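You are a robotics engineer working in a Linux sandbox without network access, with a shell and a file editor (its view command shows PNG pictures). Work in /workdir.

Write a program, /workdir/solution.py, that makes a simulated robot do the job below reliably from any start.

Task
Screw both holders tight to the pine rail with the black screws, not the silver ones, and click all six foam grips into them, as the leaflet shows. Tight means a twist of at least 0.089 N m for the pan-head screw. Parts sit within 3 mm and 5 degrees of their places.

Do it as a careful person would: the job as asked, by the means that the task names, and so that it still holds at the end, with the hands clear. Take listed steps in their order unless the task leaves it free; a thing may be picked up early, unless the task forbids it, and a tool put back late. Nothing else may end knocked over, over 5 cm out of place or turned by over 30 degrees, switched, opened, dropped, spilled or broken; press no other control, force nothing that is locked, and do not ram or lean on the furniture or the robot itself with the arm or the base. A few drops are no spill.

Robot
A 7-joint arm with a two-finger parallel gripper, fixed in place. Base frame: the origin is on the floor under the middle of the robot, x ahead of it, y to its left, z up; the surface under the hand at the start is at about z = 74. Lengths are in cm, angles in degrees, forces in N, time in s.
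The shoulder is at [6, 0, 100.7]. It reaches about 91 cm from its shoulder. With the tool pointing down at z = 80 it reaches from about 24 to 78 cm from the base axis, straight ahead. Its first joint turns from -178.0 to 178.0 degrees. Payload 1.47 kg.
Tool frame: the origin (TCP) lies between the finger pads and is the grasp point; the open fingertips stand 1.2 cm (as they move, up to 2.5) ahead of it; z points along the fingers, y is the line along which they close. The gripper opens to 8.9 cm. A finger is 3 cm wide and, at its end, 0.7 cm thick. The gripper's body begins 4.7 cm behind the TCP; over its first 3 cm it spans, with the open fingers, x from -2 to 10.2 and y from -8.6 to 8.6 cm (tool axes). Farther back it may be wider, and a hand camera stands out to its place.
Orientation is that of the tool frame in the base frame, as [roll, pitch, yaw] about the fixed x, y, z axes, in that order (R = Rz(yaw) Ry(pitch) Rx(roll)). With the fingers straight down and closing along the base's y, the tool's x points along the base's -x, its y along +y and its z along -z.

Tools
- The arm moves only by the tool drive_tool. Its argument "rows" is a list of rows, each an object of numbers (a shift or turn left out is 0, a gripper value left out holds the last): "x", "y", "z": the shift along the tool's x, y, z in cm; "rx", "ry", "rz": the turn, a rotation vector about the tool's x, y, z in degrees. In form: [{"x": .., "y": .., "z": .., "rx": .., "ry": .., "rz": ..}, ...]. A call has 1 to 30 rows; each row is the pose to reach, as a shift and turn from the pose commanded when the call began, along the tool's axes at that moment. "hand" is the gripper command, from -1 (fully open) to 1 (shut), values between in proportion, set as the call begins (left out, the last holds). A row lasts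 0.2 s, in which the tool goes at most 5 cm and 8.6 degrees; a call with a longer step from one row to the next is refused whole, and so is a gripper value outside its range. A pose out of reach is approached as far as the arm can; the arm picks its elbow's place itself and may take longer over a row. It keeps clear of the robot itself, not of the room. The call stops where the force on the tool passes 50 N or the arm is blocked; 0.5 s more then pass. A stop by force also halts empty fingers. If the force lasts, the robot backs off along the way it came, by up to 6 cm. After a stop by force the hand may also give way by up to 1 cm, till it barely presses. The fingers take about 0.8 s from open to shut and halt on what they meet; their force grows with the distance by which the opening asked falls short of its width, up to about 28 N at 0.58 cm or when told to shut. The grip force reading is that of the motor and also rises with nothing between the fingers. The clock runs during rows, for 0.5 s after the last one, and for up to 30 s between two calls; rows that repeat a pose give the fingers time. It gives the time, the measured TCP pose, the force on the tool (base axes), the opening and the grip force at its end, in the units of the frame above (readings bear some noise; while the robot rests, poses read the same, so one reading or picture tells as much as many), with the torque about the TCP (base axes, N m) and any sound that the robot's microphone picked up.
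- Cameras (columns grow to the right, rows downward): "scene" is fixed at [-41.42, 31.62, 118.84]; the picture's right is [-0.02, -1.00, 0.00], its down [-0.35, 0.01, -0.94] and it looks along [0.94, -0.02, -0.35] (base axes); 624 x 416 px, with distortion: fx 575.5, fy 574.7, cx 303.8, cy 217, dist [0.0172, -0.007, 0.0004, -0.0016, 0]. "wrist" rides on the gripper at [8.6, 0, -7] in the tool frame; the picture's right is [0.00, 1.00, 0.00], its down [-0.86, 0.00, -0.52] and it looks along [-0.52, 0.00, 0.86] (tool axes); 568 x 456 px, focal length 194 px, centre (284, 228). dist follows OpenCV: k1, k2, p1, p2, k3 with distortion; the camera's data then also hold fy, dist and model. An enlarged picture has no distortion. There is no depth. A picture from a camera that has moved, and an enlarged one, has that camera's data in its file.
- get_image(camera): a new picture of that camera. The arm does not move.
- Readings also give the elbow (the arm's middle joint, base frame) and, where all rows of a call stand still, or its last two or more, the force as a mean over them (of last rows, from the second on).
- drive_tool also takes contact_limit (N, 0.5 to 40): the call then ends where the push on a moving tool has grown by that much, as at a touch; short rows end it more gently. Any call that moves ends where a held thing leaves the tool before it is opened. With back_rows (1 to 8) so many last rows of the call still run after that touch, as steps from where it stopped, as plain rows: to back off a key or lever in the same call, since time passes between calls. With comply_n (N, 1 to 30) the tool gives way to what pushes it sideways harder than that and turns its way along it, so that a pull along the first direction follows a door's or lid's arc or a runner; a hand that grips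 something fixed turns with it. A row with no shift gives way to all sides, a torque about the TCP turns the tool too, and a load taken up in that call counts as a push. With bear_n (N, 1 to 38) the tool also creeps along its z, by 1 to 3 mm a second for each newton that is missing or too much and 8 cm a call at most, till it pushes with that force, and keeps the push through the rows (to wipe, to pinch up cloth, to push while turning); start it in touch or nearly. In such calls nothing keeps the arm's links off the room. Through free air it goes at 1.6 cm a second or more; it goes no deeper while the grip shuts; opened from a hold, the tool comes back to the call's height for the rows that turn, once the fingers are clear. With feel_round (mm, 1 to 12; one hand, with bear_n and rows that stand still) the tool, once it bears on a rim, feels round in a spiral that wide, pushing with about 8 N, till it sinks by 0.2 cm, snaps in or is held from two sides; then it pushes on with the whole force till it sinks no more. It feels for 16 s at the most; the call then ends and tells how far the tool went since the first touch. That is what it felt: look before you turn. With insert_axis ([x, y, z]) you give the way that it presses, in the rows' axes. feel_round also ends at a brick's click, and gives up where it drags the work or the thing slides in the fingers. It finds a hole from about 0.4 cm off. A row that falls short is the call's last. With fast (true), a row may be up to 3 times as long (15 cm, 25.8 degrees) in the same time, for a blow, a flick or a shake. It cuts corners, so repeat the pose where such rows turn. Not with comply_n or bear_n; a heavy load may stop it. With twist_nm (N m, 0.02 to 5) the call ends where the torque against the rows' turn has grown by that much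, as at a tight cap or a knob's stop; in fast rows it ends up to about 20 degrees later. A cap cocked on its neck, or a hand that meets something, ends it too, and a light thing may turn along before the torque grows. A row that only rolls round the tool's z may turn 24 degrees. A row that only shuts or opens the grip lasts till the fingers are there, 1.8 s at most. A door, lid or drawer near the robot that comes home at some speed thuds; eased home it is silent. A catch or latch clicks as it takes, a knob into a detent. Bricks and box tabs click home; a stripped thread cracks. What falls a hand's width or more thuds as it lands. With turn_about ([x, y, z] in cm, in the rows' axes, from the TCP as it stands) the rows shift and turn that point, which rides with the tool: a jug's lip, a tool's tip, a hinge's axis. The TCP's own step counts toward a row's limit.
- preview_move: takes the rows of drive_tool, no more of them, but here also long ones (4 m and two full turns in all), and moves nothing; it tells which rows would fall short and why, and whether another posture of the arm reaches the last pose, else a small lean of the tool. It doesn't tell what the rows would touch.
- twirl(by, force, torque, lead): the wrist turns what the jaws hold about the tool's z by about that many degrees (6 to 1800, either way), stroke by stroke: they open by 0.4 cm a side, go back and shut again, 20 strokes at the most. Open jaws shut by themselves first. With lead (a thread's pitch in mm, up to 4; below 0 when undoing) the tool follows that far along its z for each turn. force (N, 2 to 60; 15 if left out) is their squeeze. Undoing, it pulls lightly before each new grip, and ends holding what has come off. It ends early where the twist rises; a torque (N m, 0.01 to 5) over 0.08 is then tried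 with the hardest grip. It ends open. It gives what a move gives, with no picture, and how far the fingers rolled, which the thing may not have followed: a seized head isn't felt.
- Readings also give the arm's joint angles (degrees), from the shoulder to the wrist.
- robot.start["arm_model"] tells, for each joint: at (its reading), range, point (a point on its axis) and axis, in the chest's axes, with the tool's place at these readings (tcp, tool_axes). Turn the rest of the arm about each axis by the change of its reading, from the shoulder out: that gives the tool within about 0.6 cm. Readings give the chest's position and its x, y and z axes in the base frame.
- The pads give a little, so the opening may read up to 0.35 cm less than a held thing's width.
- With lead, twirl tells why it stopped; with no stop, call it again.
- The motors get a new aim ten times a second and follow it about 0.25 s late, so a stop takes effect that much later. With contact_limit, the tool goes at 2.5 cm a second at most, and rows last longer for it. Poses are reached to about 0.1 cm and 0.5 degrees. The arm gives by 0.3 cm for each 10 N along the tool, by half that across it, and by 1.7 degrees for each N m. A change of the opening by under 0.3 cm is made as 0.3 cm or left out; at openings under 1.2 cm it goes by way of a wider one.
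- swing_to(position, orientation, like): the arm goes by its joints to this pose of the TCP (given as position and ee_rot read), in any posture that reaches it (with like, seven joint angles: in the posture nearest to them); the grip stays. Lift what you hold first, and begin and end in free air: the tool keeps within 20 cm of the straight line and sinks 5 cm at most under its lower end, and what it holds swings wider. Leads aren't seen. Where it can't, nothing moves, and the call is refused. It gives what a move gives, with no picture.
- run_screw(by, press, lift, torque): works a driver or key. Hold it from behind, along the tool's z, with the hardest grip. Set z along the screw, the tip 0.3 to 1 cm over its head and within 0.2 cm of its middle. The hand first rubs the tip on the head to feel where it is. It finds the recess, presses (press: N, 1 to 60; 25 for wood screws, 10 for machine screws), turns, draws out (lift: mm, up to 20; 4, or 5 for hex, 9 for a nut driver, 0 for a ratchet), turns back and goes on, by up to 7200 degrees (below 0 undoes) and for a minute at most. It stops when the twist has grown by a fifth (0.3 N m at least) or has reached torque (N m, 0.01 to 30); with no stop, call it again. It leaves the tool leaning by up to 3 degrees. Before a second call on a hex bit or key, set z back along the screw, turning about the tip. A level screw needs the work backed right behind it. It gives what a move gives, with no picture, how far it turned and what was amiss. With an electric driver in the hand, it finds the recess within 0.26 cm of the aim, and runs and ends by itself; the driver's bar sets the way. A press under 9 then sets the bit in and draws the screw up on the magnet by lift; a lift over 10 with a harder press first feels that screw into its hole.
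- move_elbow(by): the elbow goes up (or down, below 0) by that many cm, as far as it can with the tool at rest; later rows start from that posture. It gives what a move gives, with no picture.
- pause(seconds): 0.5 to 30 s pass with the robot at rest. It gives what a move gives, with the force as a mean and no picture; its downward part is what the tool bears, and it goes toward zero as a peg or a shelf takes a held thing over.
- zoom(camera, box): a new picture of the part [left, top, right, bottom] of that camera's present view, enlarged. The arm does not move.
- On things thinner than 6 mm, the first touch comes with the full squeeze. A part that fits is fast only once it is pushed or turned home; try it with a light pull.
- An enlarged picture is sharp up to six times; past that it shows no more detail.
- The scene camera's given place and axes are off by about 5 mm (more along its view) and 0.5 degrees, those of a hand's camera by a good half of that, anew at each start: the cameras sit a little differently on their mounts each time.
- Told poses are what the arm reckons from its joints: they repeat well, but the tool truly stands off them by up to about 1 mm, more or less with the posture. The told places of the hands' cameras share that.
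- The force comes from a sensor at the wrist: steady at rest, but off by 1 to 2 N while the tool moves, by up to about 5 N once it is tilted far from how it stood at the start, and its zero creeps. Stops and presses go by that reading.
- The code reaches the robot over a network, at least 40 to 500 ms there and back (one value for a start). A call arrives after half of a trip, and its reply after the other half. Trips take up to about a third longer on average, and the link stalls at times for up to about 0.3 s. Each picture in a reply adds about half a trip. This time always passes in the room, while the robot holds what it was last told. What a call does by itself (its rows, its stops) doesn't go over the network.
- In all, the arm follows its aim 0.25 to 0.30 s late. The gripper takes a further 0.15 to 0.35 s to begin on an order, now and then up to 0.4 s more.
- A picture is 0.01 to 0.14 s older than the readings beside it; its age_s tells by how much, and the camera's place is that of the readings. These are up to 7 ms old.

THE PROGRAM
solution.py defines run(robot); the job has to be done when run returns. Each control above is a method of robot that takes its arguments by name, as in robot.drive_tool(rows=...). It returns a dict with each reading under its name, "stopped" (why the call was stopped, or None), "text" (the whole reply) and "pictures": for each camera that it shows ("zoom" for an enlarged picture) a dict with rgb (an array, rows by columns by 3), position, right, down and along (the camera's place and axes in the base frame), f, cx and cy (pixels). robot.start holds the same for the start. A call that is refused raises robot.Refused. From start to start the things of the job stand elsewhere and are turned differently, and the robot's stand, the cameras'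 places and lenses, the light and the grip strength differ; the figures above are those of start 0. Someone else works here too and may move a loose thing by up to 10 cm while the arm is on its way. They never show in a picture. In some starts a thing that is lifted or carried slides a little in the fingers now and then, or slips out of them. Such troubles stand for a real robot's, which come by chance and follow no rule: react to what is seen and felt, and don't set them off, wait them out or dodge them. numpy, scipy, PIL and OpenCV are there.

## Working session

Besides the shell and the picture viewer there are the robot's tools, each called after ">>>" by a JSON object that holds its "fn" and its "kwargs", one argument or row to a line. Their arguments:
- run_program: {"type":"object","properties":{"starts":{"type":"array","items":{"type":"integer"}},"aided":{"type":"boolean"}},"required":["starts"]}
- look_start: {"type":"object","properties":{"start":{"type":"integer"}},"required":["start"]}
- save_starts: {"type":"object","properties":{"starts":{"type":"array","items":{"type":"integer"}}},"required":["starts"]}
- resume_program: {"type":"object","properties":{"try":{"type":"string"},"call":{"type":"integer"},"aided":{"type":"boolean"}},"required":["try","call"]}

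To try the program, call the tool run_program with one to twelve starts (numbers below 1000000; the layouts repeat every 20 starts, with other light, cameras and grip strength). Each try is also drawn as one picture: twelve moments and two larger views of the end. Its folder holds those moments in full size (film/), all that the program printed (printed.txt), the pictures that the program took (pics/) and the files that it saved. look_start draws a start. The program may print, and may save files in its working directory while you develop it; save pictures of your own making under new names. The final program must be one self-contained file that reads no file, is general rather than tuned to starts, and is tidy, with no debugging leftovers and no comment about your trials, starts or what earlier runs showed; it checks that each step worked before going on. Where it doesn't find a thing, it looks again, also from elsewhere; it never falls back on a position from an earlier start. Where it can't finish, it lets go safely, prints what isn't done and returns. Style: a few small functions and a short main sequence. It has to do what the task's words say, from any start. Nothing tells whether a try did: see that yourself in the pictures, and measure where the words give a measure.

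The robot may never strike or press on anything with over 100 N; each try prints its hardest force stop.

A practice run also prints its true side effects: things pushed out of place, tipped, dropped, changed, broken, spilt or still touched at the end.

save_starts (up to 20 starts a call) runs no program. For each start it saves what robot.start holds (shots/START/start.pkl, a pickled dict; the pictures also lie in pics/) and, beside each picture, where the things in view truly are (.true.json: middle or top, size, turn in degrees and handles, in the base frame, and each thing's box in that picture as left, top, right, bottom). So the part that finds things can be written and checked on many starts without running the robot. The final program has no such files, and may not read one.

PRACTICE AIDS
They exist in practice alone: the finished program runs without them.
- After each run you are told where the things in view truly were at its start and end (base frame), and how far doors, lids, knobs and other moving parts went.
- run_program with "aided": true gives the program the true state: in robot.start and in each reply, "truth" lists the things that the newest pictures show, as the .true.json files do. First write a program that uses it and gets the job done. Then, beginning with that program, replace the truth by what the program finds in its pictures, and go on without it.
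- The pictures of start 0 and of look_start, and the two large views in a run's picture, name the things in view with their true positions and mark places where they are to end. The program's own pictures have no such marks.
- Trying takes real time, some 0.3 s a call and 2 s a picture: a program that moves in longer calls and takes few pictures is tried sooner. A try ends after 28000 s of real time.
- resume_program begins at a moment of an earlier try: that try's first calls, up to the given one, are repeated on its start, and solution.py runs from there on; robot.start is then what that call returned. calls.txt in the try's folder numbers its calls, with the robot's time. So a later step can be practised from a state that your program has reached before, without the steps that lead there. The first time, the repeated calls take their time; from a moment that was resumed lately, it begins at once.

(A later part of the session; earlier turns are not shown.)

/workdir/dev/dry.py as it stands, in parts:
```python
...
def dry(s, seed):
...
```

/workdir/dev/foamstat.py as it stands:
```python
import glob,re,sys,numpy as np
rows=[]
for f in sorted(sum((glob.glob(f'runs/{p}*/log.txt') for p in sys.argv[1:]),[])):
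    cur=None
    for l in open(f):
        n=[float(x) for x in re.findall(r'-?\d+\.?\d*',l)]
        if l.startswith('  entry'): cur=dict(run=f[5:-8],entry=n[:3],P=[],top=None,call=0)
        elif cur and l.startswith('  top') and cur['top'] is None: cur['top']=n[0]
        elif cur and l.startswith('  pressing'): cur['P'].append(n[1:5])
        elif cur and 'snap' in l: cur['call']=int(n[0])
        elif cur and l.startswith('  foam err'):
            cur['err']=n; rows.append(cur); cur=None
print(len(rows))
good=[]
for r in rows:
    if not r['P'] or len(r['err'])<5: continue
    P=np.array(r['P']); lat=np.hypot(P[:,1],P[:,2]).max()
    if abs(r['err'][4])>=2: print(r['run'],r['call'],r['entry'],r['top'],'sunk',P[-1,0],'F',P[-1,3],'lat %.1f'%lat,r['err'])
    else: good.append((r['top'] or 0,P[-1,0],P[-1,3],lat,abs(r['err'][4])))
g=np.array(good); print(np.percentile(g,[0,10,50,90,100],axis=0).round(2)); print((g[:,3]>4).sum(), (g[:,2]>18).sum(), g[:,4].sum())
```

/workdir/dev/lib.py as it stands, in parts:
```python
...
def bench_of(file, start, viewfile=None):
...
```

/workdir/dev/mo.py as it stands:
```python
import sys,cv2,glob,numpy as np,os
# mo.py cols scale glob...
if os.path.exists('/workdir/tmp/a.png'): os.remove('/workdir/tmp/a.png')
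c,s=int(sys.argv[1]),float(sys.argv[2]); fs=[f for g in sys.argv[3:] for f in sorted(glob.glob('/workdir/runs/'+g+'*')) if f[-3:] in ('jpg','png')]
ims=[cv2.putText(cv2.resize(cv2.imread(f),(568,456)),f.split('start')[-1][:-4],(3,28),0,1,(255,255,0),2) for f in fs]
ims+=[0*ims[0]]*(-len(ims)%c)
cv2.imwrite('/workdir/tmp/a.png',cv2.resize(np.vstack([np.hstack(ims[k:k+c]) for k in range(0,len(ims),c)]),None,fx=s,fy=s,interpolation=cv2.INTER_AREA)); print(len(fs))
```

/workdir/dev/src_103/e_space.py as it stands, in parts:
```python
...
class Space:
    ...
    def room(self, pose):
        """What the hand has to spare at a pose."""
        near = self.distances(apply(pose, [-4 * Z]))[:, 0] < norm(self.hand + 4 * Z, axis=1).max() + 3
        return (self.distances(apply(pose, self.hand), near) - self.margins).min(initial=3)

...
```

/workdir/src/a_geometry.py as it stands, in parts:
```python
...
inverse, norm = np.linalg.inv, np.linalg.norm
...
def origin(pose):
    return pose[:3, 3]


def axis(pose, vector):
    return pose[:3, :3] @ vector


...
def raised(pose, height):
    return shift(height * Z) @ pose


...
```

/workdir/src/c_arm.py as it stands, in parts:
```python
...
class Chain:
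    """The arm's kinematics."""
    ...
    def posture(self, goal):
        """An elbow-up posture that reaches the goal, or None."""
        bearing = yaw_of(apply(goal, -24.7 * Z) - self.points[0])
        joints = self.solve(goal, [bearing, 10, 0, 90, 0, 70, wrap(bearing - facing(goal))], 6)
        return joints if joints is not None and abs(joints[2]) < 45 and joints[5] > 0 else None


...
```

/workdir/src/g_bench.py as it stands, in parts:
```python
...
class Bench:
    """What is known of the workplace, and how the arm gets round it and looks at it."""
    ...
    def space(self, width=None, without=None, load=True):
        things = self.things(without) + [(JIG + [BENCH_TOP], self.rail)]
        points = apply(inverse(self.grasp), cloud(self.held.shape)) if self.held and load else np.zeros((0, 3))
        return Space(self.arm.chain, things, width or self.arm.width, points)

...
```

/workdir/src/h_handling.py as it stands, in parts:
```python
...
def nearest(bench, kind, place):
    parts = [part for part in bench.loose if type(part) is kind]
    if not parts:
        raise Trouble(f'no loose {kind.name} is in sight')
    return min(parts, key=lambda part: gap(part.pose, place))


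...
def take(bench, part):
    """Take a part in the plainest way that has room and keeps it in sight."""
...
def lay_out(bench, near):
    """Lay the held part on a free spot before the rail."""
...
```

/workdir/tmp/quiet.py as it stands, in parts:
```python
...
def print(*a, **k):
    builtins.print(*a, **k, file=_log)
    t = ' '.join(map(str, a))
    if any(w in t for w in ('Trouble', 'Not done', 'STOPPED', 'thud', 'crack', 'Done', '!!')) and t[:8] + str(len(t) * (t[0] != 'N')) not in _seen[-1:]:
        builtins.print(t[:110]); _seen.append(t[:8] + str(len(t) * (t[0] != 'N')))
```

```bash
cd /workdir && cat > tmp/p.py <<'E'
exec(open('/workdir/dev/dry.py').read().split("def dry(")[0])
import traceback
for s,n,kind in ((69,82,Screw),(65,227,Holder)):
    d=f'/workdir/runs/110_start{s}/'
    b=bench_of(d+f'pose{n:04d}.pkl',s,d+f'fit{n:04d}_0.pkl'); a=b.arm; a.notes=set(); a.wide=Chain(a.robot.start)
    p=nearest(b,kind,a.pose); take(b,p); print(s,origin(inverse(b.rail)@a.pose),a.joints,axis(inverse(b.rail)@a.pose,X))
    plan=Bench.plan
    def pl(self,space,goals):
        print(len(goals),[space.posture(g) is not None for g in goals], 'room',[round(space.room(raised(a.pose,h)),1) for h in (0,3,6,9,12,15)], [origin(inverse(b.rail)@g).round() for g in goals[:3]],[space.posture(g) for g in goals[:3]])
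        return plan(self,space,goals)
    Bench.plan=pl
    try: lay_out(b,p.pose)
    except Trouble as e: print(e)
    Bench.plan=plan
E
python tmp/p.py
```

```text
69 [14.67  7.66  4.89] [32.87 40.96  0.91 93.92  2.29 30.25 -8.63] [0.08 0.96 0.26]
24 [True, True, True, True, True, True, True, True, True, True, True, True, True, True, True, True, True, True, True, True, True, True, True, True] room [np.float64(0.9), np.float64(1.8), np.float64(3.0), np.float64(3.0), np.float64(3.0), np.float64(3.0)] [array([ 20., -14.,   6.]), array([  4., -14.,   6.]), array([  4., -14.,   6.])] [array([   8.14,   48.71,    2.99,   79.73,   20.9 ,   95.85, -166.63]), array([ 69.2 ,  22.39,  -6.45, 127.03, -55.  ,  60.12, 133.09]), array([ 61.88,  37.38,  -4.12, 100.33, -28.47,  83.53, 140.55])]
65 [ 11.92 -24.92   5.02] [  22.59   -0.83  -18.82  155.63   91.51   15.94 -121.85] [0.11 0.86 0.5 ]
6 [True, True, True, True, True, True] room [np.float64(2.2), np.float64(3.0), np.float64(3.0), np.float64(3.0), np.float64(3.0), np.float64(3.0)] [array([ 14., -20.,   8.]), array([ 14., -20.,   8.]), array([ 14., -20.,   8.])] [array([ 21.77,   0.49, -25.5 , 157.81, 141.15,  41.82,  15.78]), array([ 10.48,   1.73, -16.61, 156.55, 132.03,  43.89,  18.98]), array([ 21.77,   0.49, -25.5 , 157.81, 141.15,  41.82,  15.78])]
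```

```bash
cd /workdir && f(){ grep -v "^  ease\|^  scores\|travel off" runs/110_start$1/log.txt | cut -c1-150; }; f 76 | grep -A75 "STAGE start_screw 1 9.3" | grep -v "Not done"; echo; f 75 | grep -A12 "585 STOP"
```

```text
STAGE start_screw 1 9.3 call 368 time 527.3 cpu 23
  fit 373 screwd 2 0.98 [0.05 0.01 0.  ] [0. 0. 2.] err [-0.03  0.11 -0.02] tilt 0 yaw 32
  take screwdriver 6.46 0 4.1 6.2 [ 0.67  0.42 -0.62]
  fit 377 screwd 1 0.24 [ 0.01 -0.02  0.  ] [-0. -0. -0.] err [-0.01  0.1  -0.02] tilt 0 yaw 32
  lowered -0.02
  fit 384 screwd H 0.87 [-0.04 -0.01 -0.06] [-0.  1. -0.] err [ 0.    0.15 -0.08] tilt 0 yaw 60
  tip0386 [ 0.08 -0.04] 0.61
  fit 388 holder 1 0.55 [-0.4  -0.08  0.  ] [0. 0. 0.] err [-0.13 -0.12 -0.02] tilt 0 yaw -0
  head0389 [-0.3 -0.3] 0.0
  socket [ 0.02 -0.06  0.  ] 0.72
  fit 393 screwd H 0.9 [-0.39  0.03  0.08] [ 0.  1. -0.] err [ 0.02  0.   -0.04] tilt 0 yaw 32
  tip0395 [ 0.22 -0.06] 0.64
  home 0 [-0.07 -0.02] -0.18
Trouble: a screw is not tight.
survey 460 leafle 5,12; screwd 39,9; holder ; foam g -43,11 -35,5 -22,-12 -32,12 -50,-8 -21,15; screw ;
  fit 468 screwd 2 0.98 [ 0.32 -0.07  0.01] [-0. -1.  2.] err [-0.08  0.08 -0.01] tilt 1 yaw 32
  take screwdriver 6.5 0 4.1 6.2 [ 0.68  0.42 -0.6 ]
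  fit 472 screwd 1 0.16 [ 0.01 -0.02 -0.  ] [-0. -0. -0.] err [-0.06  0.06 -0.01] tilt 1 yaw 32
Trouble: a screwdriver has been moved.
survey 513 leafle 5,12; screwd 39,9; holder ; foam g -43,11 -35,5 -22,-12 -32,12 -50,-8 -21,15; screw ;
  fit 520 screwd 2 0.98 [ 0.33 -0.07  0.01] [-0. -1.  2.] err [-0.07  0.09 -0.01] tilt 1 yaw 32
  take screwdriver 6.52 0 4.1 6.2 [ 0.68  0.42 -0.6 ]
  fit 524 screwd 1 0.18 [ 0.01 -0.02 -0.  ] [-0. -0. -0.] err [-0.05  0.08 -0.01] tilt 1 yaw 32
Trouble: a screwdriver has been moved.
survey 562 leafle 5,12; screwd 39,9; holder ; foam g -43,11 -35,5 -22,-12 -32,12 -50,-8 -21,15; screw ;
  fit 568 screwd 2 0.98 [ 0.35 -0.05 -0.01] [-0. -1.  2.] err [-0.07  0.1  -0.03] tilt 1 yaw 32
  take screwdriver 6.5 0 4.1 6.2 [ 0.68  0.42 -0.6 ]
  fit 572 screwd 1 0.15 [ 0.   -0.02 -0.  ] [-0.  0. -0.] err [-0.05  0.09 -0.03] tilt 1 yaw 32
Trouble: a screwdriver has been moved.
survey 609 leafle 5,12; screwd 39,9; holder ; foam g -43,11 -35,5 -22,-12 -32,12 -50,-8 -21,15; screw ;
  fit 616 screwd 2 0.98 [ 0.34 -0.06 -0.  ] [-0. -1.  2.] err [-0.07  0.09 -0.02] tilt 1 yaw 32
  take screwdriver 6.49 0 4.1 6.2 [ 0.68  0.42 -0.6 ]
  fit 620 screwd 1 0.15 [ 0.01 -0.02 -0.  ] [ 0. -0.  0.] err [-0.06  0.07 -0.02] tilt 1 yaw 32
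Trouble: a screwdriver has been moved.
survey 659 leafle 5,12; screwd 39,9; holder ; foam g -43,11 -35,5 -22,-12 -32,12 -50,-8 -21,15; screw ;
  fit 666 screwd 2 0.97 [ 0.34 -0.06  0.01] [-0. -1.  2.] err [-0.07  0.1  -0.01] tilt 1 yaw 32
  take screwdriver 6.5 0 4.1 6.2 [ 0.68  0.42 -0.6 ]
  fit 671 screwd 1 0.17 [ 0.   -0.02 -0.  ] [-0. -0.  0.] err [-0.05  0.08 -0.01] tilt 1 yaw 32
Trouble: a screwdriver has been moved.
survey 711 leafle 5,12; screwd 39,9; holder ; foam g -43,11 -35,5 -22,-12 -32,12 -50,-8 -21,15; screw ;
  fit 717 screwd 2 0.97 [ 0.33 -0.08  0.  ] [-0. -1.  2.] err [-0.07  0.09 -0.02] tilt 1 yaw 32
  take screwdriver 6.5 0 4.1 6.2 [ 0.68  0.42 -0.6 ]
  fit 721 screwd 1 0.19 [ 0.01 -0.02 -0.  ] [ 0. -0. -0.] err [-0.05  0.07 -0.02] tilt 1 yaw 32
Trouble: a screwdriver has been moved.
survey 761 leafle 5,12; screwd 39,9; holder ; foam g -43,11 -35,5 -22,-12 -32,12 -50,-8 -21,15; screw ;
  fit 768 screwd 2 0.98 [ 0.33 -0.09  0.01] [-0. -1.  2.] err [-0.06  0.07 -0.01] tilt 1 yaw 32
  take screwdriver 6.5 0 4.1 6.2 [ 0.68  0.42 -0.6 ]
  fit 772 screwd 1 0.17 [ 0.01 -0.02 -0.  ] [ 0. -0. -0.] err [-0.04  0.05 -0.01] tilt 1 yaw 32
Trouble: a screwdriver has been moved.
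survey 809 leafle 5,12; screwd 39,9; holder ; foam g -43,11 -35,5 -22,-12 -32,12 -50,-8 -21,15; screw ;
  fit 815 screwd 2 0.98 [ 0.35 -0.06  0.  ] [-0. -1.  2.] err [-0.06  0.1  -0.02] tilt 1 yaw 32
  take screwdriver 6.51 0 4.1 6.2 [ 0.68  0.42 -0.6 ]
  fit 819 screwd 1 0.24 [ 0.01 -0.02 -0.  ] [-0. -0.  0.] err [-0.04  0.09 -0.02] tilt 1 yaw 32
  lowered 0.04
  fit 826 screwd H 0.88 [-0.03 -0.03 -0.05] [ 0.  0. -0.] err [-0.    0.1  -0.09] tilt 0 yaw 61
  tip0828 [ 0.1  -0.02] 0.59
  fit 830 holder 1 0.59 [-0.02  0.01  0.  ] [0. 0. 0.] err [-0.15 -0.12 -0.02] tilt 0 yaw -0
  head0831 [-0.3 -0.3] 0.0
  touch -0.01 [ 0.05 -0.08 -0.  ]
  pressing 0 0.0 [ 0.55 -0.34  0.83] [-0.2  -0.03 -0.21]
  pressing 1 -0.04 [ 0.35 -1.86  6.32] [-0.45 -0.07 -0.21]
  pressing 2 -0.36 [ 0.08 -2.    9.27] [-0.4  -0.11 -0.21]
  pressing 3 -0.61 [ 0.45 -1.7   7.86] [-0.34 -0.13 -0.2 ]
  pressing 4 -0.93 [ 0.28 -1.54  8.31] [-0.41 -0.05 -0.22]
  pressing 5 -1.24 [ 0.44 -1.54  8.51] [-0.34 -0.2  -0.22]
    840 heard: click
  pressing 6 -1.25 [ 0.73 -1.6  11.14] [-0.47 -0.18  0.13]
  press -1.26 [ 0.73 -1.6  11.14] 0.34
STAGE drive_screw 0 -9.3 call 847 time 1221.6 cpu 55
  fit 850 screwd H 0.82 [-0.62  0.1   0.09] [0. 2. 0.] err [0.04 0.05 0.01] tilt 0 yaw -70
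  tip0852 [0.28 0.38] 0.74
  fit 854 holder 1 0.72 [0.2  0.14 0.  ] [0. 0. 0.] err [ 0.05  0.02 -0.02] tilt 0 yaw -0
  head0855 [-0.3 -0.3] 0.0
  socket [ 0.  -0.1  0. ] 0.62
  fit 859 screwd H 0.85 [-0.28 -0.   -0.05] [0. 1. 0.] err [ 0.05  0.02 -0.05] tilt 1 yaw 32
  tip0861 [ 0.34 -0.06] 0.74

    585 STOPPED stopped in row 28: the held thing left the tool; the commanded pose is now the measured one
Trouble: stopped in row 28: the held thing left the tool; the commanded pose is now the measured one.
survey 624 leafle 6,18; screwd 35,-6; holder ; foam g -41,-5 -46,-15 -2,-8; screw ;
  fit 630 foam g 2 0.25 [-0.1   0.5   0.23] [-44.   0.   0.] err [ 0.06  0.05 -0.4 ] tilt 97 yaw -43
  fit 630 foam g 2 0.41 [-0.89  0.5  -0.02] [-41. -26. -41.] err [-0.2   0.05  0.39] tilt 97 yaw -43
Trouble: a foam grip is not where it was seen.
survey 670 leafle 6,18; screwd 35,-6; holder ; foam g -41,-5 -46,-15 -2,-8; screw ;
  fit 675 foam g 2 0.23 [-0.15  0.51  0.2 ] [-43.   0.   0.] err [ 0.03  0.06 -0.35] tilt 97 yaw -43
  fit 675 foam g 2 0.41 [-0.88  0.51 -0.02] [-41. -26. -41.] err [-0.2   0.06  0.38] tilt 97 yaw -43
Trouble: a foam grip is not where it was seen.
survey 717 leafle 6,18; screwd 35,-6; holder ; foam g -41,-5 -46,-15 36,-11; screw ;
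  fit 724 foam g 2 0.38 [-0.07 -0.22  0.11] [180.   2.   0.] err [37.13 -3.87 -0.43] tilt 97 yaw -43
  fit 724 foam g 2 0.41 [-0.96  0.2   0.25] [-164.   74.    0.] err [37.28 -3.45  0.46] tilt 97 yaw -43
```

```bash
cd /workdir && grep -E "head0|holder 1 0|holder 2" runs/110_start76/log.txt | cut -c1-120 | head -20; python dev/mo.py 4 0.7 110_start76/fit0388_0.j 110_start76/head0389.j 110_start76/head0855.j 110_start76/fit0472_0.j 110_start75/fit0630_0.j 110_start75/fit0630_1.j 110_start76/head02 | head
```

```text
  fit 85 holder 2 0.74 [ 0.06 -0.01 -0.  ] [-0.  0.  1.] err [-0.06  0.14 -0.02] tilt 0 yaw 45
  fit 88 holder 1 0.87 [ 0.05 -0.06  0.  ] [-0. -0.  0.] err [ 0.01  0.13 -0.02] tilt 0 yaw 45
  fit 112 holder 2 0.94 [-0.07  0.03 -0.14] [-0.  0.  0.] err [-0.03  0.1  -0.13] tilt 0 yaw -0
  fit 120 holder 2 0.96 [ 0.13  0.15 -0.01] [ 0.  0. -1.] err [-0.05  0.16 -0.03] tilt 0 yaw 25
  fit 123 holder 1 0.98 [ 0.02 -0.07  0.  ] [-0.  0.  0.] err [-0.    0.11 -0.03] tilt 0 yaw 25
  fit 143 holder 2 0.95 [-0.09  0.08 -0.05] [-0.  0. -0.] err [-0.01  0.14 -0.09] tilt 0 yaw -0
  fit 209 holder 1 0.7 [-0.05 -0.16  0.  ] [ 0.  0. -0.] err [-0.1  -0.06 -0.02] tilt 0 yaw -0
  head0216 [ 0.14 -0.12] 0.44
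  fit 262 holder 1 0.88 [0.37 0.01 0.  ] [ 0.  0. -0.] err [ 0.05  0.03 -0.02] tilt 0 yaw -0
  head0269 [-0.12  0.26] 0.36
  fit 313 holder 1 0.89 [-0.11 -0.17 -0.  ] [ 0.  0. -0.] err [-0.14 -0.02 -0.02] tilt 0 yaw -0
  head0320 [ 0.06 -0.04] 0.51
  fit 361 holder 1 0.86 [ 0.16 -0.05  0.  ] [ 0.  0. -0.] err [ 0.09 -0.   -0.02] tilt 0 yaw -0
  head0368 [-0.02  0.08] 0.49
  fit 388 holder 1 0.55 [-0.4  -0.08  0.  ] [0. 0. 0.] err [-0.13 -0.12 -0.02] tilt 0 yaw -0
  head0389 [-0.3 -0.3] 0.0
  fit 830 holder 1 0.59 [-0.02  0.01  0.  ] [0. 0. 0.] err [-0.15 -0.12 -0.02] tilt 0 yaw -0
  head0831 [-0.3 -0.3] 0.0
  fit 854 holder 1 0.72 [0.2  0.14 0.  ] [0. 0. 0.] err [ 0.05  0.02 -0.02] tilt 0 yaw -0
  head0855 [-0.3 -0.3] 0.0
8
```

View /workdir/tmp/a.png

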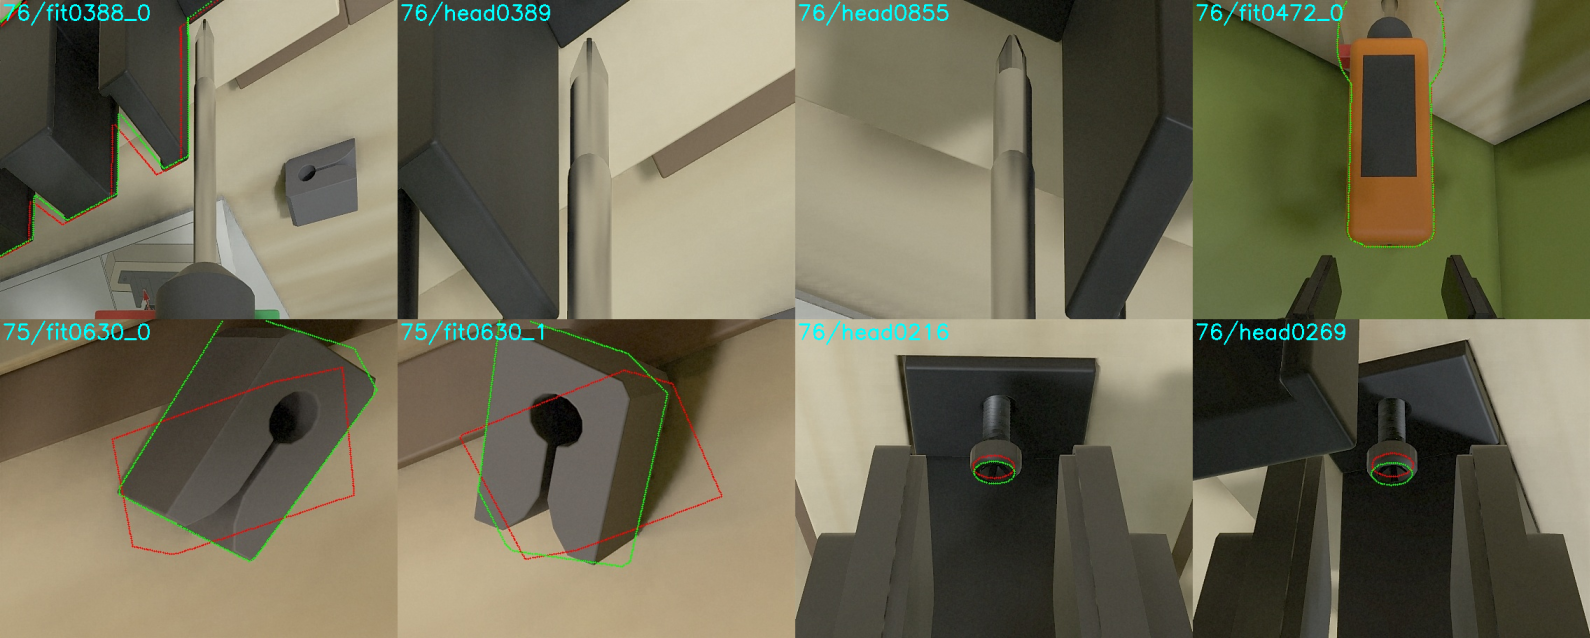

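```bash
cd /workdir && f(){ grep -v "^  ease\|^  scores\|travel off\|pressing" runs/110_start$1/log.txt | cut -c1-140; }; f 76 | grep -A34 "tip0861" | grep -v "Not done"; echo; f 72 | sed -n 3,52p | grep -v "home [1-9] "; python dev/foamstat.py 110 | cut -c1-170; grep -c pop runs/110*/log.txt | tr '\n' ' '
```

```text
  tip0861 [ 0.34 -0.06] 0.74
  home 0 [0.02 0.03] -0.26
Trouble: a screw is not tight.
survey 925 leafle 5,12; screwd 39,9; holder ; foam g -43,11 -35,5 -22,-12 -32,12 -50,-8 -21,15; screw 0,-14;
  fit 930 screw 2 0.34 [ 0.13  0.11 -0.81] [-48.  90. -41.] err [ 0.22 -0.09 -0.01] tilt 0 yaw 81
  fit 930 screw 2 0.45 [-0.11 -0.8  -0.58] [93. 21. 28.] err [ 0.09  0.19 -0.12] tilt 0 yaw 81
Trouble: a screw is not where it was seen.
survey 971 leafle 5,12; screwd 39,9; holder ; foam g -43,11 -35,5 -22,-12 -32,12 -50,-8 -21,15; screw -18,6;
  fit 978 screw 2 0.26 [-0.83  0.35 -1.13] [-170.    0.   27.] err [-20.76   5.71  -3.52] tilt 0 yaw 10
  fit 978 screw 2 0.33 [-0.96  0.52 -1.33] [-174.    2.  -17.] err [-20.89   5.42  -3.03] tilt 0 yaw 10
Trouble: a screw is not where it was seen.
survey 1019 leafle 5,12; screwd 39,9; holder ; foam g -43,11 -35,5 -22,-12 -32,12 -50,-8 -21,15; screw 28,21;
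  fit 1024 screw 2 0.28 [-0.02 -0.22 -0.11] [ 5. -0. -1.] err [26.41 20.61 -4.17] tilt 0 yaw 10
  fit 1024 screw 2 0.32 [-0.4   0.81 -1.5 ] [-179.   -0.  -20.] err [25.45 20.69 -3.6 ] tilt 0 yaw 10
Trouble: a screw is not where it was seen.
survey 1058 leafle 5,12; screwd 39,9; holder ; foam g -43,11 -35,5 -22,-12 -32,12 -50,-8 -21,15; screw 0,-14;
  fit 1064 screw 2 0.36 [ 0.13 -0.18 -0.79] [-99.  57. -84.] err [ 0.27  0.2  -0.01] tilt 0 yaw 81
  fit 1064 screw 2 0.51 [-0.1  -0.8  -0.56] [92. 24. 26.] err [ 0.09  0.19 -0.12] tilt 0 yaw 81
  take screw -1.6 0 0.9 2.5 [ 0. -0. -1.]
  fit 1068 screw 1 0.4 [ 0.1   0.01 -0.16] [-1.  0. -1.] err [ 0.05  0.01 -0.12] tilt 0 yaw 81
  lowered -0.07
  fit 1087 screw 2 0.32 [ 0.49  0.17 -0.21] [ -59.   36. -107.] err [ 0.16 -0.08 -0.03] tilt 0 yaw 81
  fit 1087 screw 2 0.44 [ 0.39  0.77 -0.48] [-75.  11. -36.] err [ 0.13  0.09 -0.17] tilt 0 yaw 81
Trouble: a screw is not where it was seen.
survey 1127 leafle 5,12; screwd 39,9; holder ; foam g -43,11 -35,5 -22,-12 -32,12 -50,-8 -21,15; screw 28,15;
  fit 1132 screw 2 0.19 [-0.2  -0.02 -1.28] [126.  -0. -20.] err [24.66 13.93 -4.17] tilt 0 yaw 10
  fit 1132 screw 2 0.24 [-0.33 -0.04 -1.26] [-38. 114. -66.] err [24.9  13.62 -3.26] tilt 0 yaw 10
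Trouble: a screw is not where it was seen.
survey 1168 leafle 4,12; screwd 39,9; holder ; foam g -43,11 -35,5 -22,-12 -32,12 -50,-8 -21,15; screw 28,12;
  fit 1172 screw 2 0.15 [-0.16  0.35 -1.36] [-115.   -0.   18.] err [25.6  11.11 -4.22] tilt 0 yaw 10
  fit 1172 screw 2 0.18 [-0.24 -0.09  0.11] [-105.   42.  -65.] err [25.63 12.27 -3.06] tilt 0 yaw 10
Trouble: a screw is not where it was seen.
survey 1209 leafle 5,12; screwd 39,9; holder ; foam g -43,11 -35,5 -22,-12 -32,12 -50,-8 -21,15; screw -3,-13;
  fit 1217 screw 2 0.37 [ 0.16  0.14 -0.48] [-101.   55.  -87.] err [0.22 0.27 0.01] tilt 0 yaw 81
  fit 1217 screw 2 0.46 [-0.22  0.37 -1.31] [-152.   -2.  -33.] err [-0.07  0.18 -0.13] tilt 0 yaw 81

STAGE look_over call 72 time 97.4 cpu 5
STAGE clear_jig call 72 time 97.4 cpu 5
  fit 81 holder 2 0.72 [-0.24 -0.06  0.01] [-0. -0.  1.] err [ 0.11 -0.   -0.02] tilt 0 yaw -71
  take holder -1.6 0 3.4 5.0 [ 0.  0. -1.]
  fit 84 holder 1 0.06 [-0.19 -0.17 -0.  ] [ 0. -0.  0.] err [-3.42  0.8  -0.02] tilt 0 yaw -70
Trouble: a holder has been moved.
survey 123 leafle 4,18; screwd 35,-1; holder -1,-18 9,-17; foam g -49,8 -21,-22 -41,-4 -28,-18 -20,-10 -15,10; screw 49,-16 35,-23 24,-10 18
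  fit 132 holder 2 0.72 [-0.53 -0.03  0.  ] [-0. -0.  0.] err [ 0.04  0.04 -0.03] tilt 0 yaw -70
  take holder -1.6 0 3.4 5.0 [ 0.  0. -1.]
  fit 136 holder 1 0.82 [-0.03  0.05  0.  ] [-0.  0. -0.] err [ 0.01 -0.   -0.03] tilt 0 yaw -70
  lowered 0.03
  fit 145 holder H 0.6 [0.12 0.   0.01] [-0. -0.  0.] err [ 0.03 -0.    0.29] tilt 4 yaw 0
  fit 145 holder H 0.62 [0.11 0.   0.01] [-0. -0.  0.] err [ 0.03 -0.    0.29] tilt 4 yaw 0
Trouble: the holder has shifted in the fingers.
survey 188 leafle 4,18; screwd 36,0; holder -12,-14 9,-17; foam g -49,8 -21,-22 -41,-4 -28,-18 -15,10 -20,-10; screw 49,-16 35,-23 24,-10 18
  fit 195 holder 2 0.96 [-0.06 -0.09  0.02] [ 0. -0.  1.] err [ 0.08  0.01 -0.01] tilt 0 yaw 15
  take holder -1.6 0 3.4 5.0 [ 0. -0. -1.]
  fit 198 holder 1 0.96 [-0.03 -0.01  0.  ] [0. 0. 0.] err [ 0.06 -0.01 -0.01] tilt 0 yaw 15
  lowered -0.03
  fit 207 holder H 0.94 [-0.01 -0.   -0.01] [ 0. -0. -0.] err [ 0.   -0.    0.05] tilt 0 yaw 0
  hole0208 [0.04 0.  ] 0.97
  home 0 [0.1  0.01] 0.27
  fit 223 holder 2 0.72 [ 0.03  0.03 -0.01] [ 0. -0. -0.] err [-0.02  0.02 -0.02] tilt 0 yaw 0
  seated [-0.01 -0.    0.02  0.02] [0.01 0.07 0.01]
STAGE seat_holder 0 call 223 time 342.7 cpu 13
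  fit 230 holder 2 0.72 [-0.34  0.04  0.01] [-0. -0.  0.] err [ 0.04 -0.03 -0.02] tilt 0 yaw 78
  take holder -1.6 0 3.4 5.0 [ 0. -0. -1.]
  fit 233 holder 1 0.81 [-0.04  0.03  0.  ] [-0.  0. -0.] err [ 0.   -0.06 -0.02] tilt 0 yaw 78
  lowered 0.06
  fit 241 holder H 0.97 [-0.    0.01  0.01] [-0.  0.  1.] err [-0.06 -0.06 -0.04] tilt 0 yaw 0
  hole0242 [0.02 0.02] 0.98
  home 0 [-0.05 -0.02] -0.01
  fit 256 holder 2 0.86 [ 0.05 -0.09  0.01] [-1. -1. -0.] err [ 0.04 -0.06 -0.02] tilt 0 yaw 0
  seated [-0.03 -0.1   0.13  0.06] [ 0.   -0.08  0.02]
  take holder -1.6 0 3.4 5.0 [-0. -0. -1.]
  fit 259 holder 1 0.88 [ 0.06 -0.01 -0.  ] [ 0. -0.  0.] err [ 0.1  -0.07 -0.02] tilt 0 yaw 0
  lowered -0.03
  fit 266 holder H 0.79 [-0.09  0.01  0.  ] [0. 0. 0.] err [ 0.02 -0.02  0.03] tilt 1 yaw 0
  hole0267 [0. 0.] 0.98
  home 0 [0.01 0.13] 1.33
46
[[-0.21 -0.14  3.91  0.76  0.  ]
 [-0.09 -0.13  6.77  1.05  0.  ]
 [-0.05 -0.11  7.94  2.15  0.  ]
 [-0.01 -0.1   8.77  3.32  0.  ]
 [ 0.    0.    9.25  3.87  1.  ]]
0 0 4.0
runs/110_start65/log.txt:0 runs/110_start66/log.txt:0 runs/110_start67/log.txt:0 runs/110_start68/log.txt:0 runs/110_start69/log.txt:0 runs/110_start70/log.txt:0 runs/110_start71/log.txt:0 runs/110_start72/log.txt:0 runs/110_start73/log.txt:0 runs/110_start74/log.txt:0 runs/110_start75/log.txt:0 runs/110_start76/log.txt:0 
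```

```bash
cd /workdir && for f in runs/110*/log.txt; do grep -A3000 "STAGE put_driver" $f | grep "  home" | awk -v f=${f:5:11} '{s=s" "$2":"$NF} END{print f,s}'; done | cut -c1-200; grep -h -A2 inhand runs/110*/log.txt | grep -B1 -E "home 0.* (1\.|0\.[6-9])|STOPP" | cut -c1-90 | grep -v "^--" | head -40
```

```text
110_start65 
110_start66  0:-0.16 0:-0.2 0:-0.1 0:-0.18 0:1.33 1:1.32 2:1.3 3:1.29 4:1.27 5:1.18 6:1.19 7:1.14 8:1.13 9:1.1 10:1.04 11:1.05 12:1.03 13:0.95 14:0.92 15:0.85 0:-0.16 0:-0.2
110_start67  0:-0.23 0:-0.17 0:-0.12 0:-0.15 0:-0.17 0:-0.13
110_start68  0:-0.14 0:-0.18 0:-0.13 0:-0.2 0:-0.18 0:0.05
110_start69 
110_start70  0:-0.18 0:-0.15 0:-0.19 0:-0.19 0:0.23
110_start71  0:-0.21 0:-0.25 0:-0.17 0:-0.11 0:-0.15 0:-0.12
110_start72  0:-0.13 0:-0.19
110_start73  0:-0.24 0:-0.13 0:-0.21 0:-0.17 0:-0.2 0:-0.24
110_start74  0:-0.17 0:-0.21 0:-0.17 0:0.21 0:-0.11 0:0.21
110_start75  0:-0.14 0:-0.11 0:-0.24
110_start76 
  inhand err [1.91 0.02 0.01] tilt 0 yaw 0 2.8000000000000007
  home 0 [ 0.03 -0.03] 1.33
```

```bash
cd /workdir && t(){ grep -B$3 -A$4 "^$2 " runs/110_start$1/trace.txt | cut -c1-105; echo; }; t 66 685 3 2; t 66 746 6 3; t 74 580 2 2; t 70 984 1 2; t 73 1152 1 3; grep -B6 -A2 "foam grip is not in" runs/110_start70/log.txt | cut -c1-130;  grep -v "^  ease\|^  scores\|travel off\|pressing" runs/110_start72/log.txt | cut -c1-140 | grep -A40 "hole0267" | grep -v "home [1-9][0-9]* " | head -22
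```

```text
682 drive 1192.4 n1 h c p[46.56, 14.19, 79.8] F[-0.7, 0.1, -1.4] w4.21 f0.0 
683 drive 1194.4 n7 h c2.5 p[46.5, 14.2, 77.14] F[-0.8, 0.0, -1.5] w4.21 f0.0 
684 drive 1196.4 n7 h c2.5 p[46.56, 14.29, 76.59] F[-0.8, 0.0, -1.4] w4.21 f0.0 
685 drive 1198.5 n5 h0.444 c p[46.56, 14.29, 76.6] F[-0.9, 0.1, -1.3] w3.31 f1.4 stopped in row 5: the he
686 drive 1200.1 n5 h c p[46.56, 14.29, 76.62] F[-0.7, 0.2, -0.9] w2.52 f2.5 
687 drive 1201.3 n3 h c p[46.48, 14.24, 78.59] F[-0.7, 0.0, -1.6] w2.52 f2.3 

739 drive 1312.0 n30 h c p[51.73, 11.44, 89.06] F[-1.2, 0.1, -1.3] w4.21 f0.1 
740 drive 1314.1 n7 h c p[49.49, 11.39, 88.96] F[-1.0, -0.3, -1.5] w4.21 f0.0 
741 drive 1315.5 n4 h c p[49.5, 11.3, 80.1] F[-1.1, -0.5, -1.4] w4.21 f0.2 
743 drive 1316.5 n1 h c p[49.51, 11.42, 79.81] F[-1.1, -0.4, -1.5] w4.21 f0.1 
744 drive 1318.5 n7 h c2.5 p[49.44, 11.46, 77.02] F[-1.1, -0.5, -1.3] w4.21 f0.1 
745 drive 1320.4 n6 h c2.5 p[49.45, 11.33, 76.72] F[-1.3, -0.5, -1.4] w4.21 f0.0 
746 drive 1322.7 n5 h0.444 c p[49.5, 11.37, 76.7] F[-1.0, -0.5, -1.3] w2.52 f5.9 stopped in row 5: the he
747 drive 1323.8 n3 h c p[49.54, 11.35, 78.56] F[-1.0, -0.4, -1.5] w2.63 f3.6 stopped in row 3: the held 
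748 drive 1325.7 n6 h c p[49.51, 11.34, 93.04] F[-0.8, -0.4, -1.3] w2.56 f1.7 
749 drive 1330.7 n22 h c p[61.66, 18.82, 93.02] F[-0.1, 0.6, 0.0] w2.56 f1.8 

578 drive 1157.1 n7 h c2.5 p[36.55, 24.25, 77.04] F[0.1, -1.7, -0.4] w4.22 f0.0 
579 drive 1159.5 n7 h c2.5 p[36.54, 24.34, 76.49] F[0.1, -1.6, -0.4] w4.22 f0.0 
580 drive 1162.1 n5 h0.444 c p[36.54, 24.34, 76.5] F[-0.1, -1.7, 0.0] w3.43 f0.1 stopped in row 5: the he
581 drive 1164.0 n5 h c p[36.55, 24.35, 76.52] F[0.0, -1.7, -0.5] w2.55 f2.5 
582 drive 1165.6 n3 h c p[36.55, 24.33, 78.51] F[-0.2, -2.0, -0.7] w2.55 f2.6 

983 drive 1653.0 n6 h c2.5 p[46.54, 14.22, 76.64] F[1.4, 0.2, -0.5] w4.2 f0.1 
984 drive 1655.3 n5 h0.444 c p[46.55, 14.23, 76.67] F[1.6, 0.4, -0.4] w2.73 f0.3 stopped in row 5: the he
985 drive 1657.0 n5 h c p[46.55, 14.23, 76.68] F[1.7, 0.4, -0.3] w2.52 f3.5 
986 drive 1658.3 n3 h c p[46.51, 14.18, 78.64] F[1.7, 0.1, -0.3] w2.52 f3.9 

1151 drive 1783.3 n7 h c2.5 p[33.03, 34.87, 76.67] F[1.2, -0.2, 0.2] w4.2 f0.1 
1152 drive 1785.5 n5 h0.489 c p[33.06, 34.86, 76.7] F[1.3, 0.0, 0.1] w2.39 f2.7 stopped in row 5: the hel
1153 drive 1786.7 n3 h c p[33.07, 34.85, 78.72] F[1.7, 0.1, -0.4] w2.28 f3.1 
1154 drive 1788.2 n4 h c p[32.94, 34.9, 82.28] F[1.7, -0.1, -0.2] w2.28 f3.2 
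1155 drive 1789.8 n5 h c p[32.95, 34.9, 82.26] F[1.8, 0.1, -0.3] w2.28 f3.2 

  fit 623 foam g 1 0.92 [-0.   -0.    0.01] [-0.  0. -0.] err [-0.    0.03  0.02] tilt 90 yaw -82
  lowered 0.01
  fit 643 foam g 2 0.78 [ 0.02  0.05 -0.04] [0. 0. 0.] err [0.01 0.   0.  ] tilt 90 yaw 40
  notch [ 0.86  0.05 -0.06  0.12]
  fit 646 foam g 1 0.97 [0.   0.03 0.03] [ 0. -0.  0.] err [ 0.01 -0.04  0.  ] tilt 90 yaw 40
  lowered -0.04
Trouble: the foam grip is not in the fingers as it should be.
  travel off 657 0.11 [ -28.   25.   52.  147.   67.   47. -154.] [  22.   16.    1.  145.   78.   64. -159.]
  scores leaflet [0.79]
  hole0267 [0. 0.] 0.98
  home 0 [0.01 0.13] 1.33
Trouble: the holder does not sink into its place.
survey 365 leafle 2,19; screwd 36,0; holder 8,-14; foam g -49,8 -21,-22 -41,-4 -28,-18 -20,-10 -15,10; screw 49,-16 35,-23 18,-16 24,-10;
  fit 369 holder 2 0.96 [ 0.04 -0.05  0.02] [-0. -0. -0.] err [-0.02 -0.   -0.01] tilt 0 yaw 20
  take holder -1.6 0 3.4 5.0 [ 0. -0. -1.]
  fit 373 holder 1 0.97 [-0.02  0.    0.  ] [-0.  0. -0.] err [-0.04 -0.01 -0.01] tilt 0 yaw 20
  lowered -0.03
  fit 382 holder H 0.71 [-0.04  0.   -0.01] [-0. -0. -0.] err [ 0.12 -0.07  0.45] tilt 2 yaw -1
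  hole0383 [0.08 0.08] 0.98
  home 0 [ 0.04 -0.08] 0.57
```

```bash
cd /workdir && python dev/mo.py 4 0.7 110_start76/fit0930_?.j 110_start76/fit1087_?.j 110_start72/fit0145_0.j 110_start72/fit0266_0.j 110_start66/fit074 | head
```

```text
7
```

View /workdir/tmp/a.png

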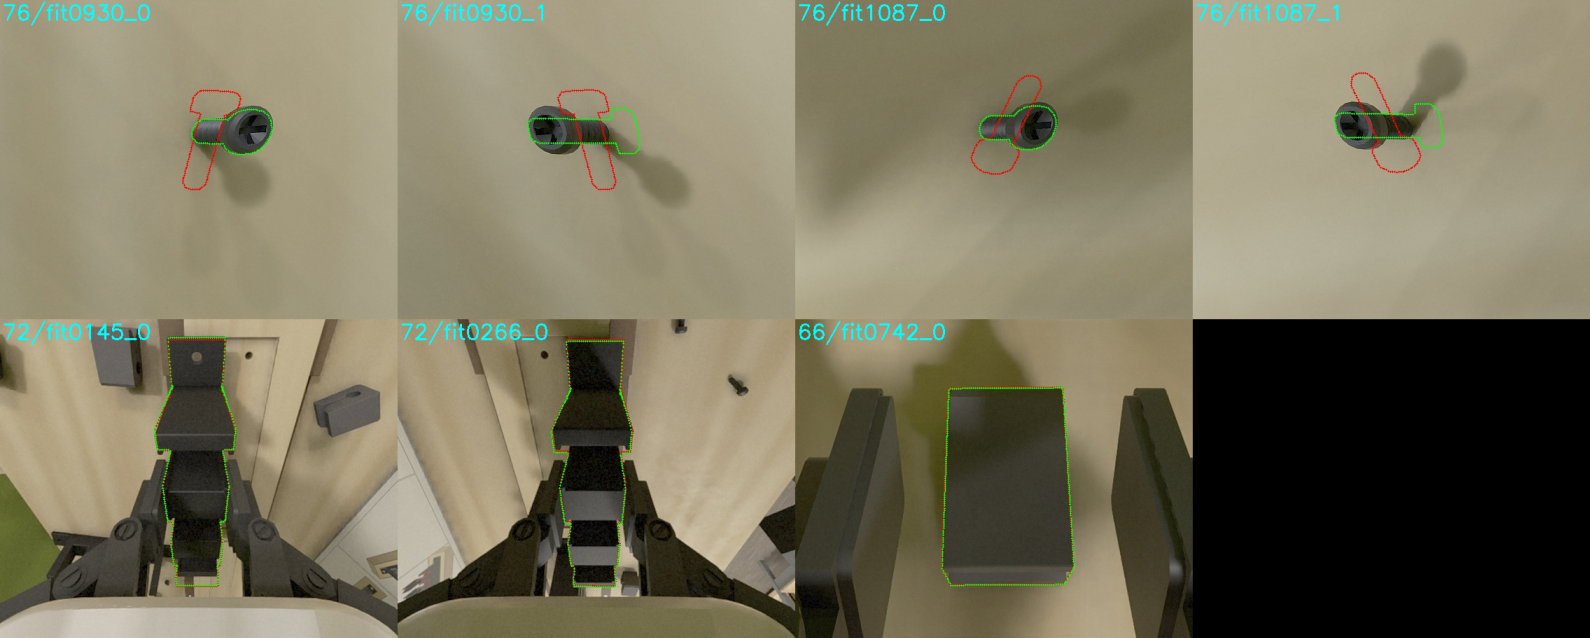

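```bash
cd /workdir && t(){ grep -B$3 -A$4 "^$2 " runs/110_start$1/trace.txt | awk '{printf "%s %s %s z%s %s %s | ", $1,$4,$5,$9,$13,$14}'; echo; }; t 70 651 2 3; t 70 808 3 2; t 72 741 3 2; t 72 1161 4 2; t 72 1305 6 2;  t 72 1684 6 2; t 73 881 4 2; t 73 1156 4 2; t 75 585 4 2; grep -h inhand runs/110*/log.txt | awk '{gsub(/[\[\]]/," "); print $3,$4,$5,$7}' | sort -g | awk 'NR<4||NR>42' | tr '\n' ';'
```

```text
649 n7 h z76.56] w4.17 f0.1 | 650 n5 h0.444 z76.6] w2.55 f2.2 | 651 n3 h z78.54] w2.73 f0.4 | 652 n4 h z82.13] w2.52 f3.3 | 653 n5 h z82.12] w2.52 f3.5 | 654 n3 h z88.96] w2.52 f3.1 | 
805 n3 h z78.58] w2.52 f3.0 | 806 n6 h z93.1] w2.52 f2.9 | 807 n27 h z93.02] w2.52 f3.2 | 808 n3 h z89.13] w2.42 f0.0 | 809 n3 h z91.18] w2.42 f0.1 | 810 n5 h z91.16] w2.42 f0.1 | 
738 n5 h1.0 z76.47] w0.88 f28.4 | 739 n3 h z78.44] w0.88 f28.0 | 740 n3 h z85.04] w0.88 f28.1 | 741 n30 h z85.01] w0.0 f23.6 | 742 n3 h z87.06] w0.0 f22.1 | 743 n5 h z87.03] w0.0 f22.1 | 
1157 n7 h z76.63] w4.24 f0.1 | 1158 n5 h0.444 z76.66] w2.56 f3.1 | 1159 n3 h z78.59] w2.56 f2.0 | 1160 n6 h z93.06] w2.56 f2.7 | 1161 n21 h z92.99] w2.44 f0.1 | 1162 n3 h z94.96] w2.44 f0.1 | 1163 n5 h z94.95] w2.44 f0.0 | 
1299 n6 h z76.76] w4.24 f0.0 | 1300 n5 h0.489 z76.78] w2.37 f2.6 | 1301 n3 h z78.8] w2.37 f2.4 | 1302 n4 h z82.2] w2.37 f2.5 | 1303 n5 h z82.19] w2.37 f2.2 | 1304 n3 h z89.04] w2.37 f2.4 | 1305 n30 h z88.96] w2.24 f0.1 | 1306 n3 h z90.94] w2.24 f0.0 | 1307 n5 h z90.93] w2.24 f0.0 | 
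1678 n1 h z79.9] w4.16 f0.1 | 1679 n7 h z77.27] w4.16 f0.1 | 1680 n7 h z76.74] w4.16 f0.1 | 1681 n5 h0.489 z76.76] w2.37 f2.7 | 1682 n3 h z78.71] w2.37 f2.5 | 1683 n4 h z82.3] w2.24 f0.1 | 1684 n5 h z82.29] w2.27 f0.1 | 1685 n19 h z106.43] w2.27 f0.1 | 1686 n0 h z106.43] w2.27 f0.1 | 
877 n7 h z76.59] w4.24 f0.0 | 878 n5 h0.444 z76.6] w2.56 f1.8 | 879 n3 h z78.63] w2.53 f2.5 | 880 n6 h z93.01] w2.53 f2.9 | 881 n21 h z93.03] w2.43 f0.1 | 882 n3 h z95.11] w2.43 f0.1 | 883 n5 h z95.1] w2.43 f0.1 | 
1152 n5 h0.489 z76.7] w2.39 f2.7 | 1153 n3 h z78.72] w2.28 f3.1 | 1154 n4 h z82.28] w2.28 f3.2 | 1155 n5 h z82.26] w2.28 f3.2 | 1156 n3 h z89.02] w2.13 f0.1 | 1157 n3 h z91.02] w2.13 f0.1 | 1158 n5 h z91.0] w2.13 f0.1 | 
581 n6 h z76.84] w4.41 f0.1 | 582 n5 h0.549 z76.87] w2.22 f8.6 | 583 n3 h z78.79] w2.22 f8.5 | 584 n4 h z89.11] w2.22 f8.0 | 585 n30 h z89.04] w1.95 f0.0 | 586 n3 h z91.03] w1.95 f0.0 | 587 n5 h z91.07] w1.95 f0.1 | 
-0.15 0.04 0.01 0;-0.11 -0.05 0.13 1;-0.11 0.04 0.3 0;0.1 0.01 0.05 0;0.1 0.07 -0.17 1;0.12 0.05 0.03 1;0.24 0.02 -0. 0;1.91 0.02 0.01 0;
```

```bash
cd /workdir && cat > tmp/p.py <<'E'
exec(open('/workdir/dev/dry.py').read().split("def dry(")[0])
import traceback
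for s,n,kind in ((69,82,Screw),(65,227,Holder)):
    d=f'/workdir/runs/110_start{s}/'
    b=bench_of(d+f'pose{n:04d}.pkl',s,d+f'fit{n:04d}_0.pkl'); a=b.arm; a.notes=set(); a.wide=Chain(a.robot.start)
    p=nearest(b,kind,a.pose); print(origin(inverse(b.rail)@a.pose), axis(inverse(b.rail)@a.pose,X), a.joints, origin(inverse(b.rail)@b.leaflet)); take(b,p)
    a.pose=raised(a.pose,1.6)
    try: lay_out(b,p.pose); print('ok')
    except Trouble as e: print(e)
E
python tmp/p.py; grep -E "^(7[6-9]|8[0-9]|9[0-2]) " runs/110_start69/trace.txt | cut -c1-110; grep "travel off" runs/110_start69/log.txt runs/110_start65/log.txt;  grep -E "^(22[4-9]|23[0-9]) " runs/110_start65/trace.txt | cut -c1-110; grep -c "travel off" runs/110*/log.txt runs/094*/log.txt | tr '\n' ' '
```

```text
[14.72  7.7   4.48] [0.08 0.96 0.26] [32.63 41.43  1.09 93.96  2.72 29.59 -9.36] [-6.7 10.3  0. ]
ok
[ 11.91 -24.95   6.5 ] [0.11 0.86 0.5 ] [  22.6    -4.75  -19.12  157.31   82.35   15.25 -113.45] [-2.7 18.7 -0. ]
ok
77 drive 112.6 n8 h c p[59.21, 24.14, 84.96] F[0.1, 0.0, 0.2] w8.88 f0.1 
79 drive 119.2 n5 h0.267 c p[59.2, 24.15, 84.95] F[-0.2, -0.1, 0.3] w3.24 f0.0 
80 drive 121.4 n6 h c p[61.17, 37.21, 80.97] F[0.1, -0.2, 0.4] w3.24 f0.1 
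81 drive 122.8 n2 h c p[61.3, 37.18, 78.42] F[0.2, -0.3, 0.4] w3.24 f0.1 
83 drive 124.6 n1 h c p[61.21, 37.29, 78.13] F[0.3, -0.2, 0.4] w3.24 f0.0 
84 drive 126.2 n3 h c2.5 p[61.24, 37.16, 77.35] F[-0.2, -0.3, 0.3] w3.24 f0.1 
85 drive 128.9 n9 h c2.5 p[61.23, 37.23, 76.72] F[0.7, 0.5, 1.0] w3.24 f0.1 
86 drive 131.6 n5 h1.0 c p[61.2, 37.21, 76.73] F[1.8, 0.0, 2.0] w0.96 f24.2 
87 drive 133.1 n3 h c p[61.18, 37.17, 78.67] F[0.0, -0.4, -0.2] w0.96 f24.0 
88 drive 134.9 n3 h c p[61.23, 37.23, 80.42] F[-0.1, -0.3, 0.1] w0.96 f23.9 
89 drive 136.9 n5 h c p[61.22, 37.24, 80.42] F[0.2, -0.1, 0.2] w0.96 f23.6 
90 drive 138.5 n2 h c p[61.24, 37.21, 80.43] F[0.1, -0.3, 0.1] w0.96 f23.6 
91 drive 140.5 n5 h c p[61.23, 37.21, 80.42] F[-0.1, -0.3, 0.0] w0.96 f23.8 
92 drive 142.2 n2 h c p[61.24, 37.13, 80.47] F[0.0, -0.2, 0.3] w0.96 f23.9 
runs/110_start65/log.txt:  travel off 226 0.03 [ 73. -23. -84. 166.   2.  -3. -54.] [  24.   -5.  -20.  157.   83.   15. -114.]
224 drive 307.6 n5 h-0.01 c p[35.73, 1.41, 95.9] F[-0.2, 0.2, 0.1] w4.56 f0.1 
225 drive 313.2 n24 h c p[43.37, 2.03, 81.04] F[-0.3, 0.1, -0.3] w4.56 f0.1 
226 drive 314.3 n2 h c p[43.31, 2.02, 80.49] F[-0.2, 0.2, -0.4] w4.56 f0.0 
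228 drive 315.7 n1 h c p[43.33, 2.02, 80.23] F[-0.2, 0.1, -0.2] w4.56 f0.1 
229 drive 317.8 n7 h c2.5 p[43.34, 2.04, 77.53] F[-0.3, 0.3, -0.2] w4.56 f0.1 
230 drive 320.0 n7 h c2.5 p[43.31, 2.1, 76.99] F[-0.1, 0.3, -0.3] w4.56 f0.1 
231 drive 322.3 n5 h1.0 c p[43.32, 2.1, 77.0] F[-0.8, 0.0, 0.7] w2.96 f27.5 
232 drive 323.7 n3 h c p[43.33, 2.1, 78.95] F[-0.1, -0.1, -1.1] w2.96 f27.9 
233 drive 325.3 n4 h c p[43.37, 2.04, 82.59] F[-0.3, 0.0, -0.9] w2.91 f28.6 
234 drive 327.1 n5 h c p[43.36, 2.02, 82.56] F[-0.1, 0.1, -0.8] w2.91 f27.6 
235 drive 328.4 n2 h c p[43.29, 1.97, 82.51] F[-0.2, -0.3, -1.0] w2.91 f27.8 
236 drive 330.1 n5 h c p[43.3, 2.0, 82.52] F[-0.3, 0.2, -1.0] w2.91 f28.1 
237 drive 331.4 n2 h c p[43.3, 2.0, 82.52] F[-0.4, 0.1, -0.9] w2.91 f27.5 
238 drive 333.1 n5 h c p[43.3, 2.0, 82.52] F[-0.1, 0.2, -1.0] w2.91 f28.1 
239 drive 334.4 n2 h c p[43.3, 2.1, 82.53] F[-0.3, 0.0, -0.9] w2.91 f27.7 
runs/110_start65/log.txt:1 runs/110_start66/log.txt:0 runs/110_start67/log.txt:0 runs/110_start68/log.txt:1 runs/110_start69/log.txt:0 runs/110_start70/log.txt:2 runs/110_start71/log.txt:3 runs/110_start72/log.txt:0 runs/110_start73/log.txt:3 runs/110_start74/log.txt:2 runs/110_start75/log.txt:0 runs/110_start76/log.txt:1 runs/094_start53/log.txt:1 runs/094_start54/log.txt:2 runs/094_start55/log.txt:0 runs/094_start56/log.txt:4 runs/094_start57/log.txt:1 runs/094_start58/log.txt:0 runs/094_start59/log.txt:3 runs/094_start60/log.txt:2 runs/094_start61/log.txt:1 runs/094_start62/log.txt:1 runs/094_start63/log.txt:0 runs/094_start64/log.txt:0 
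```

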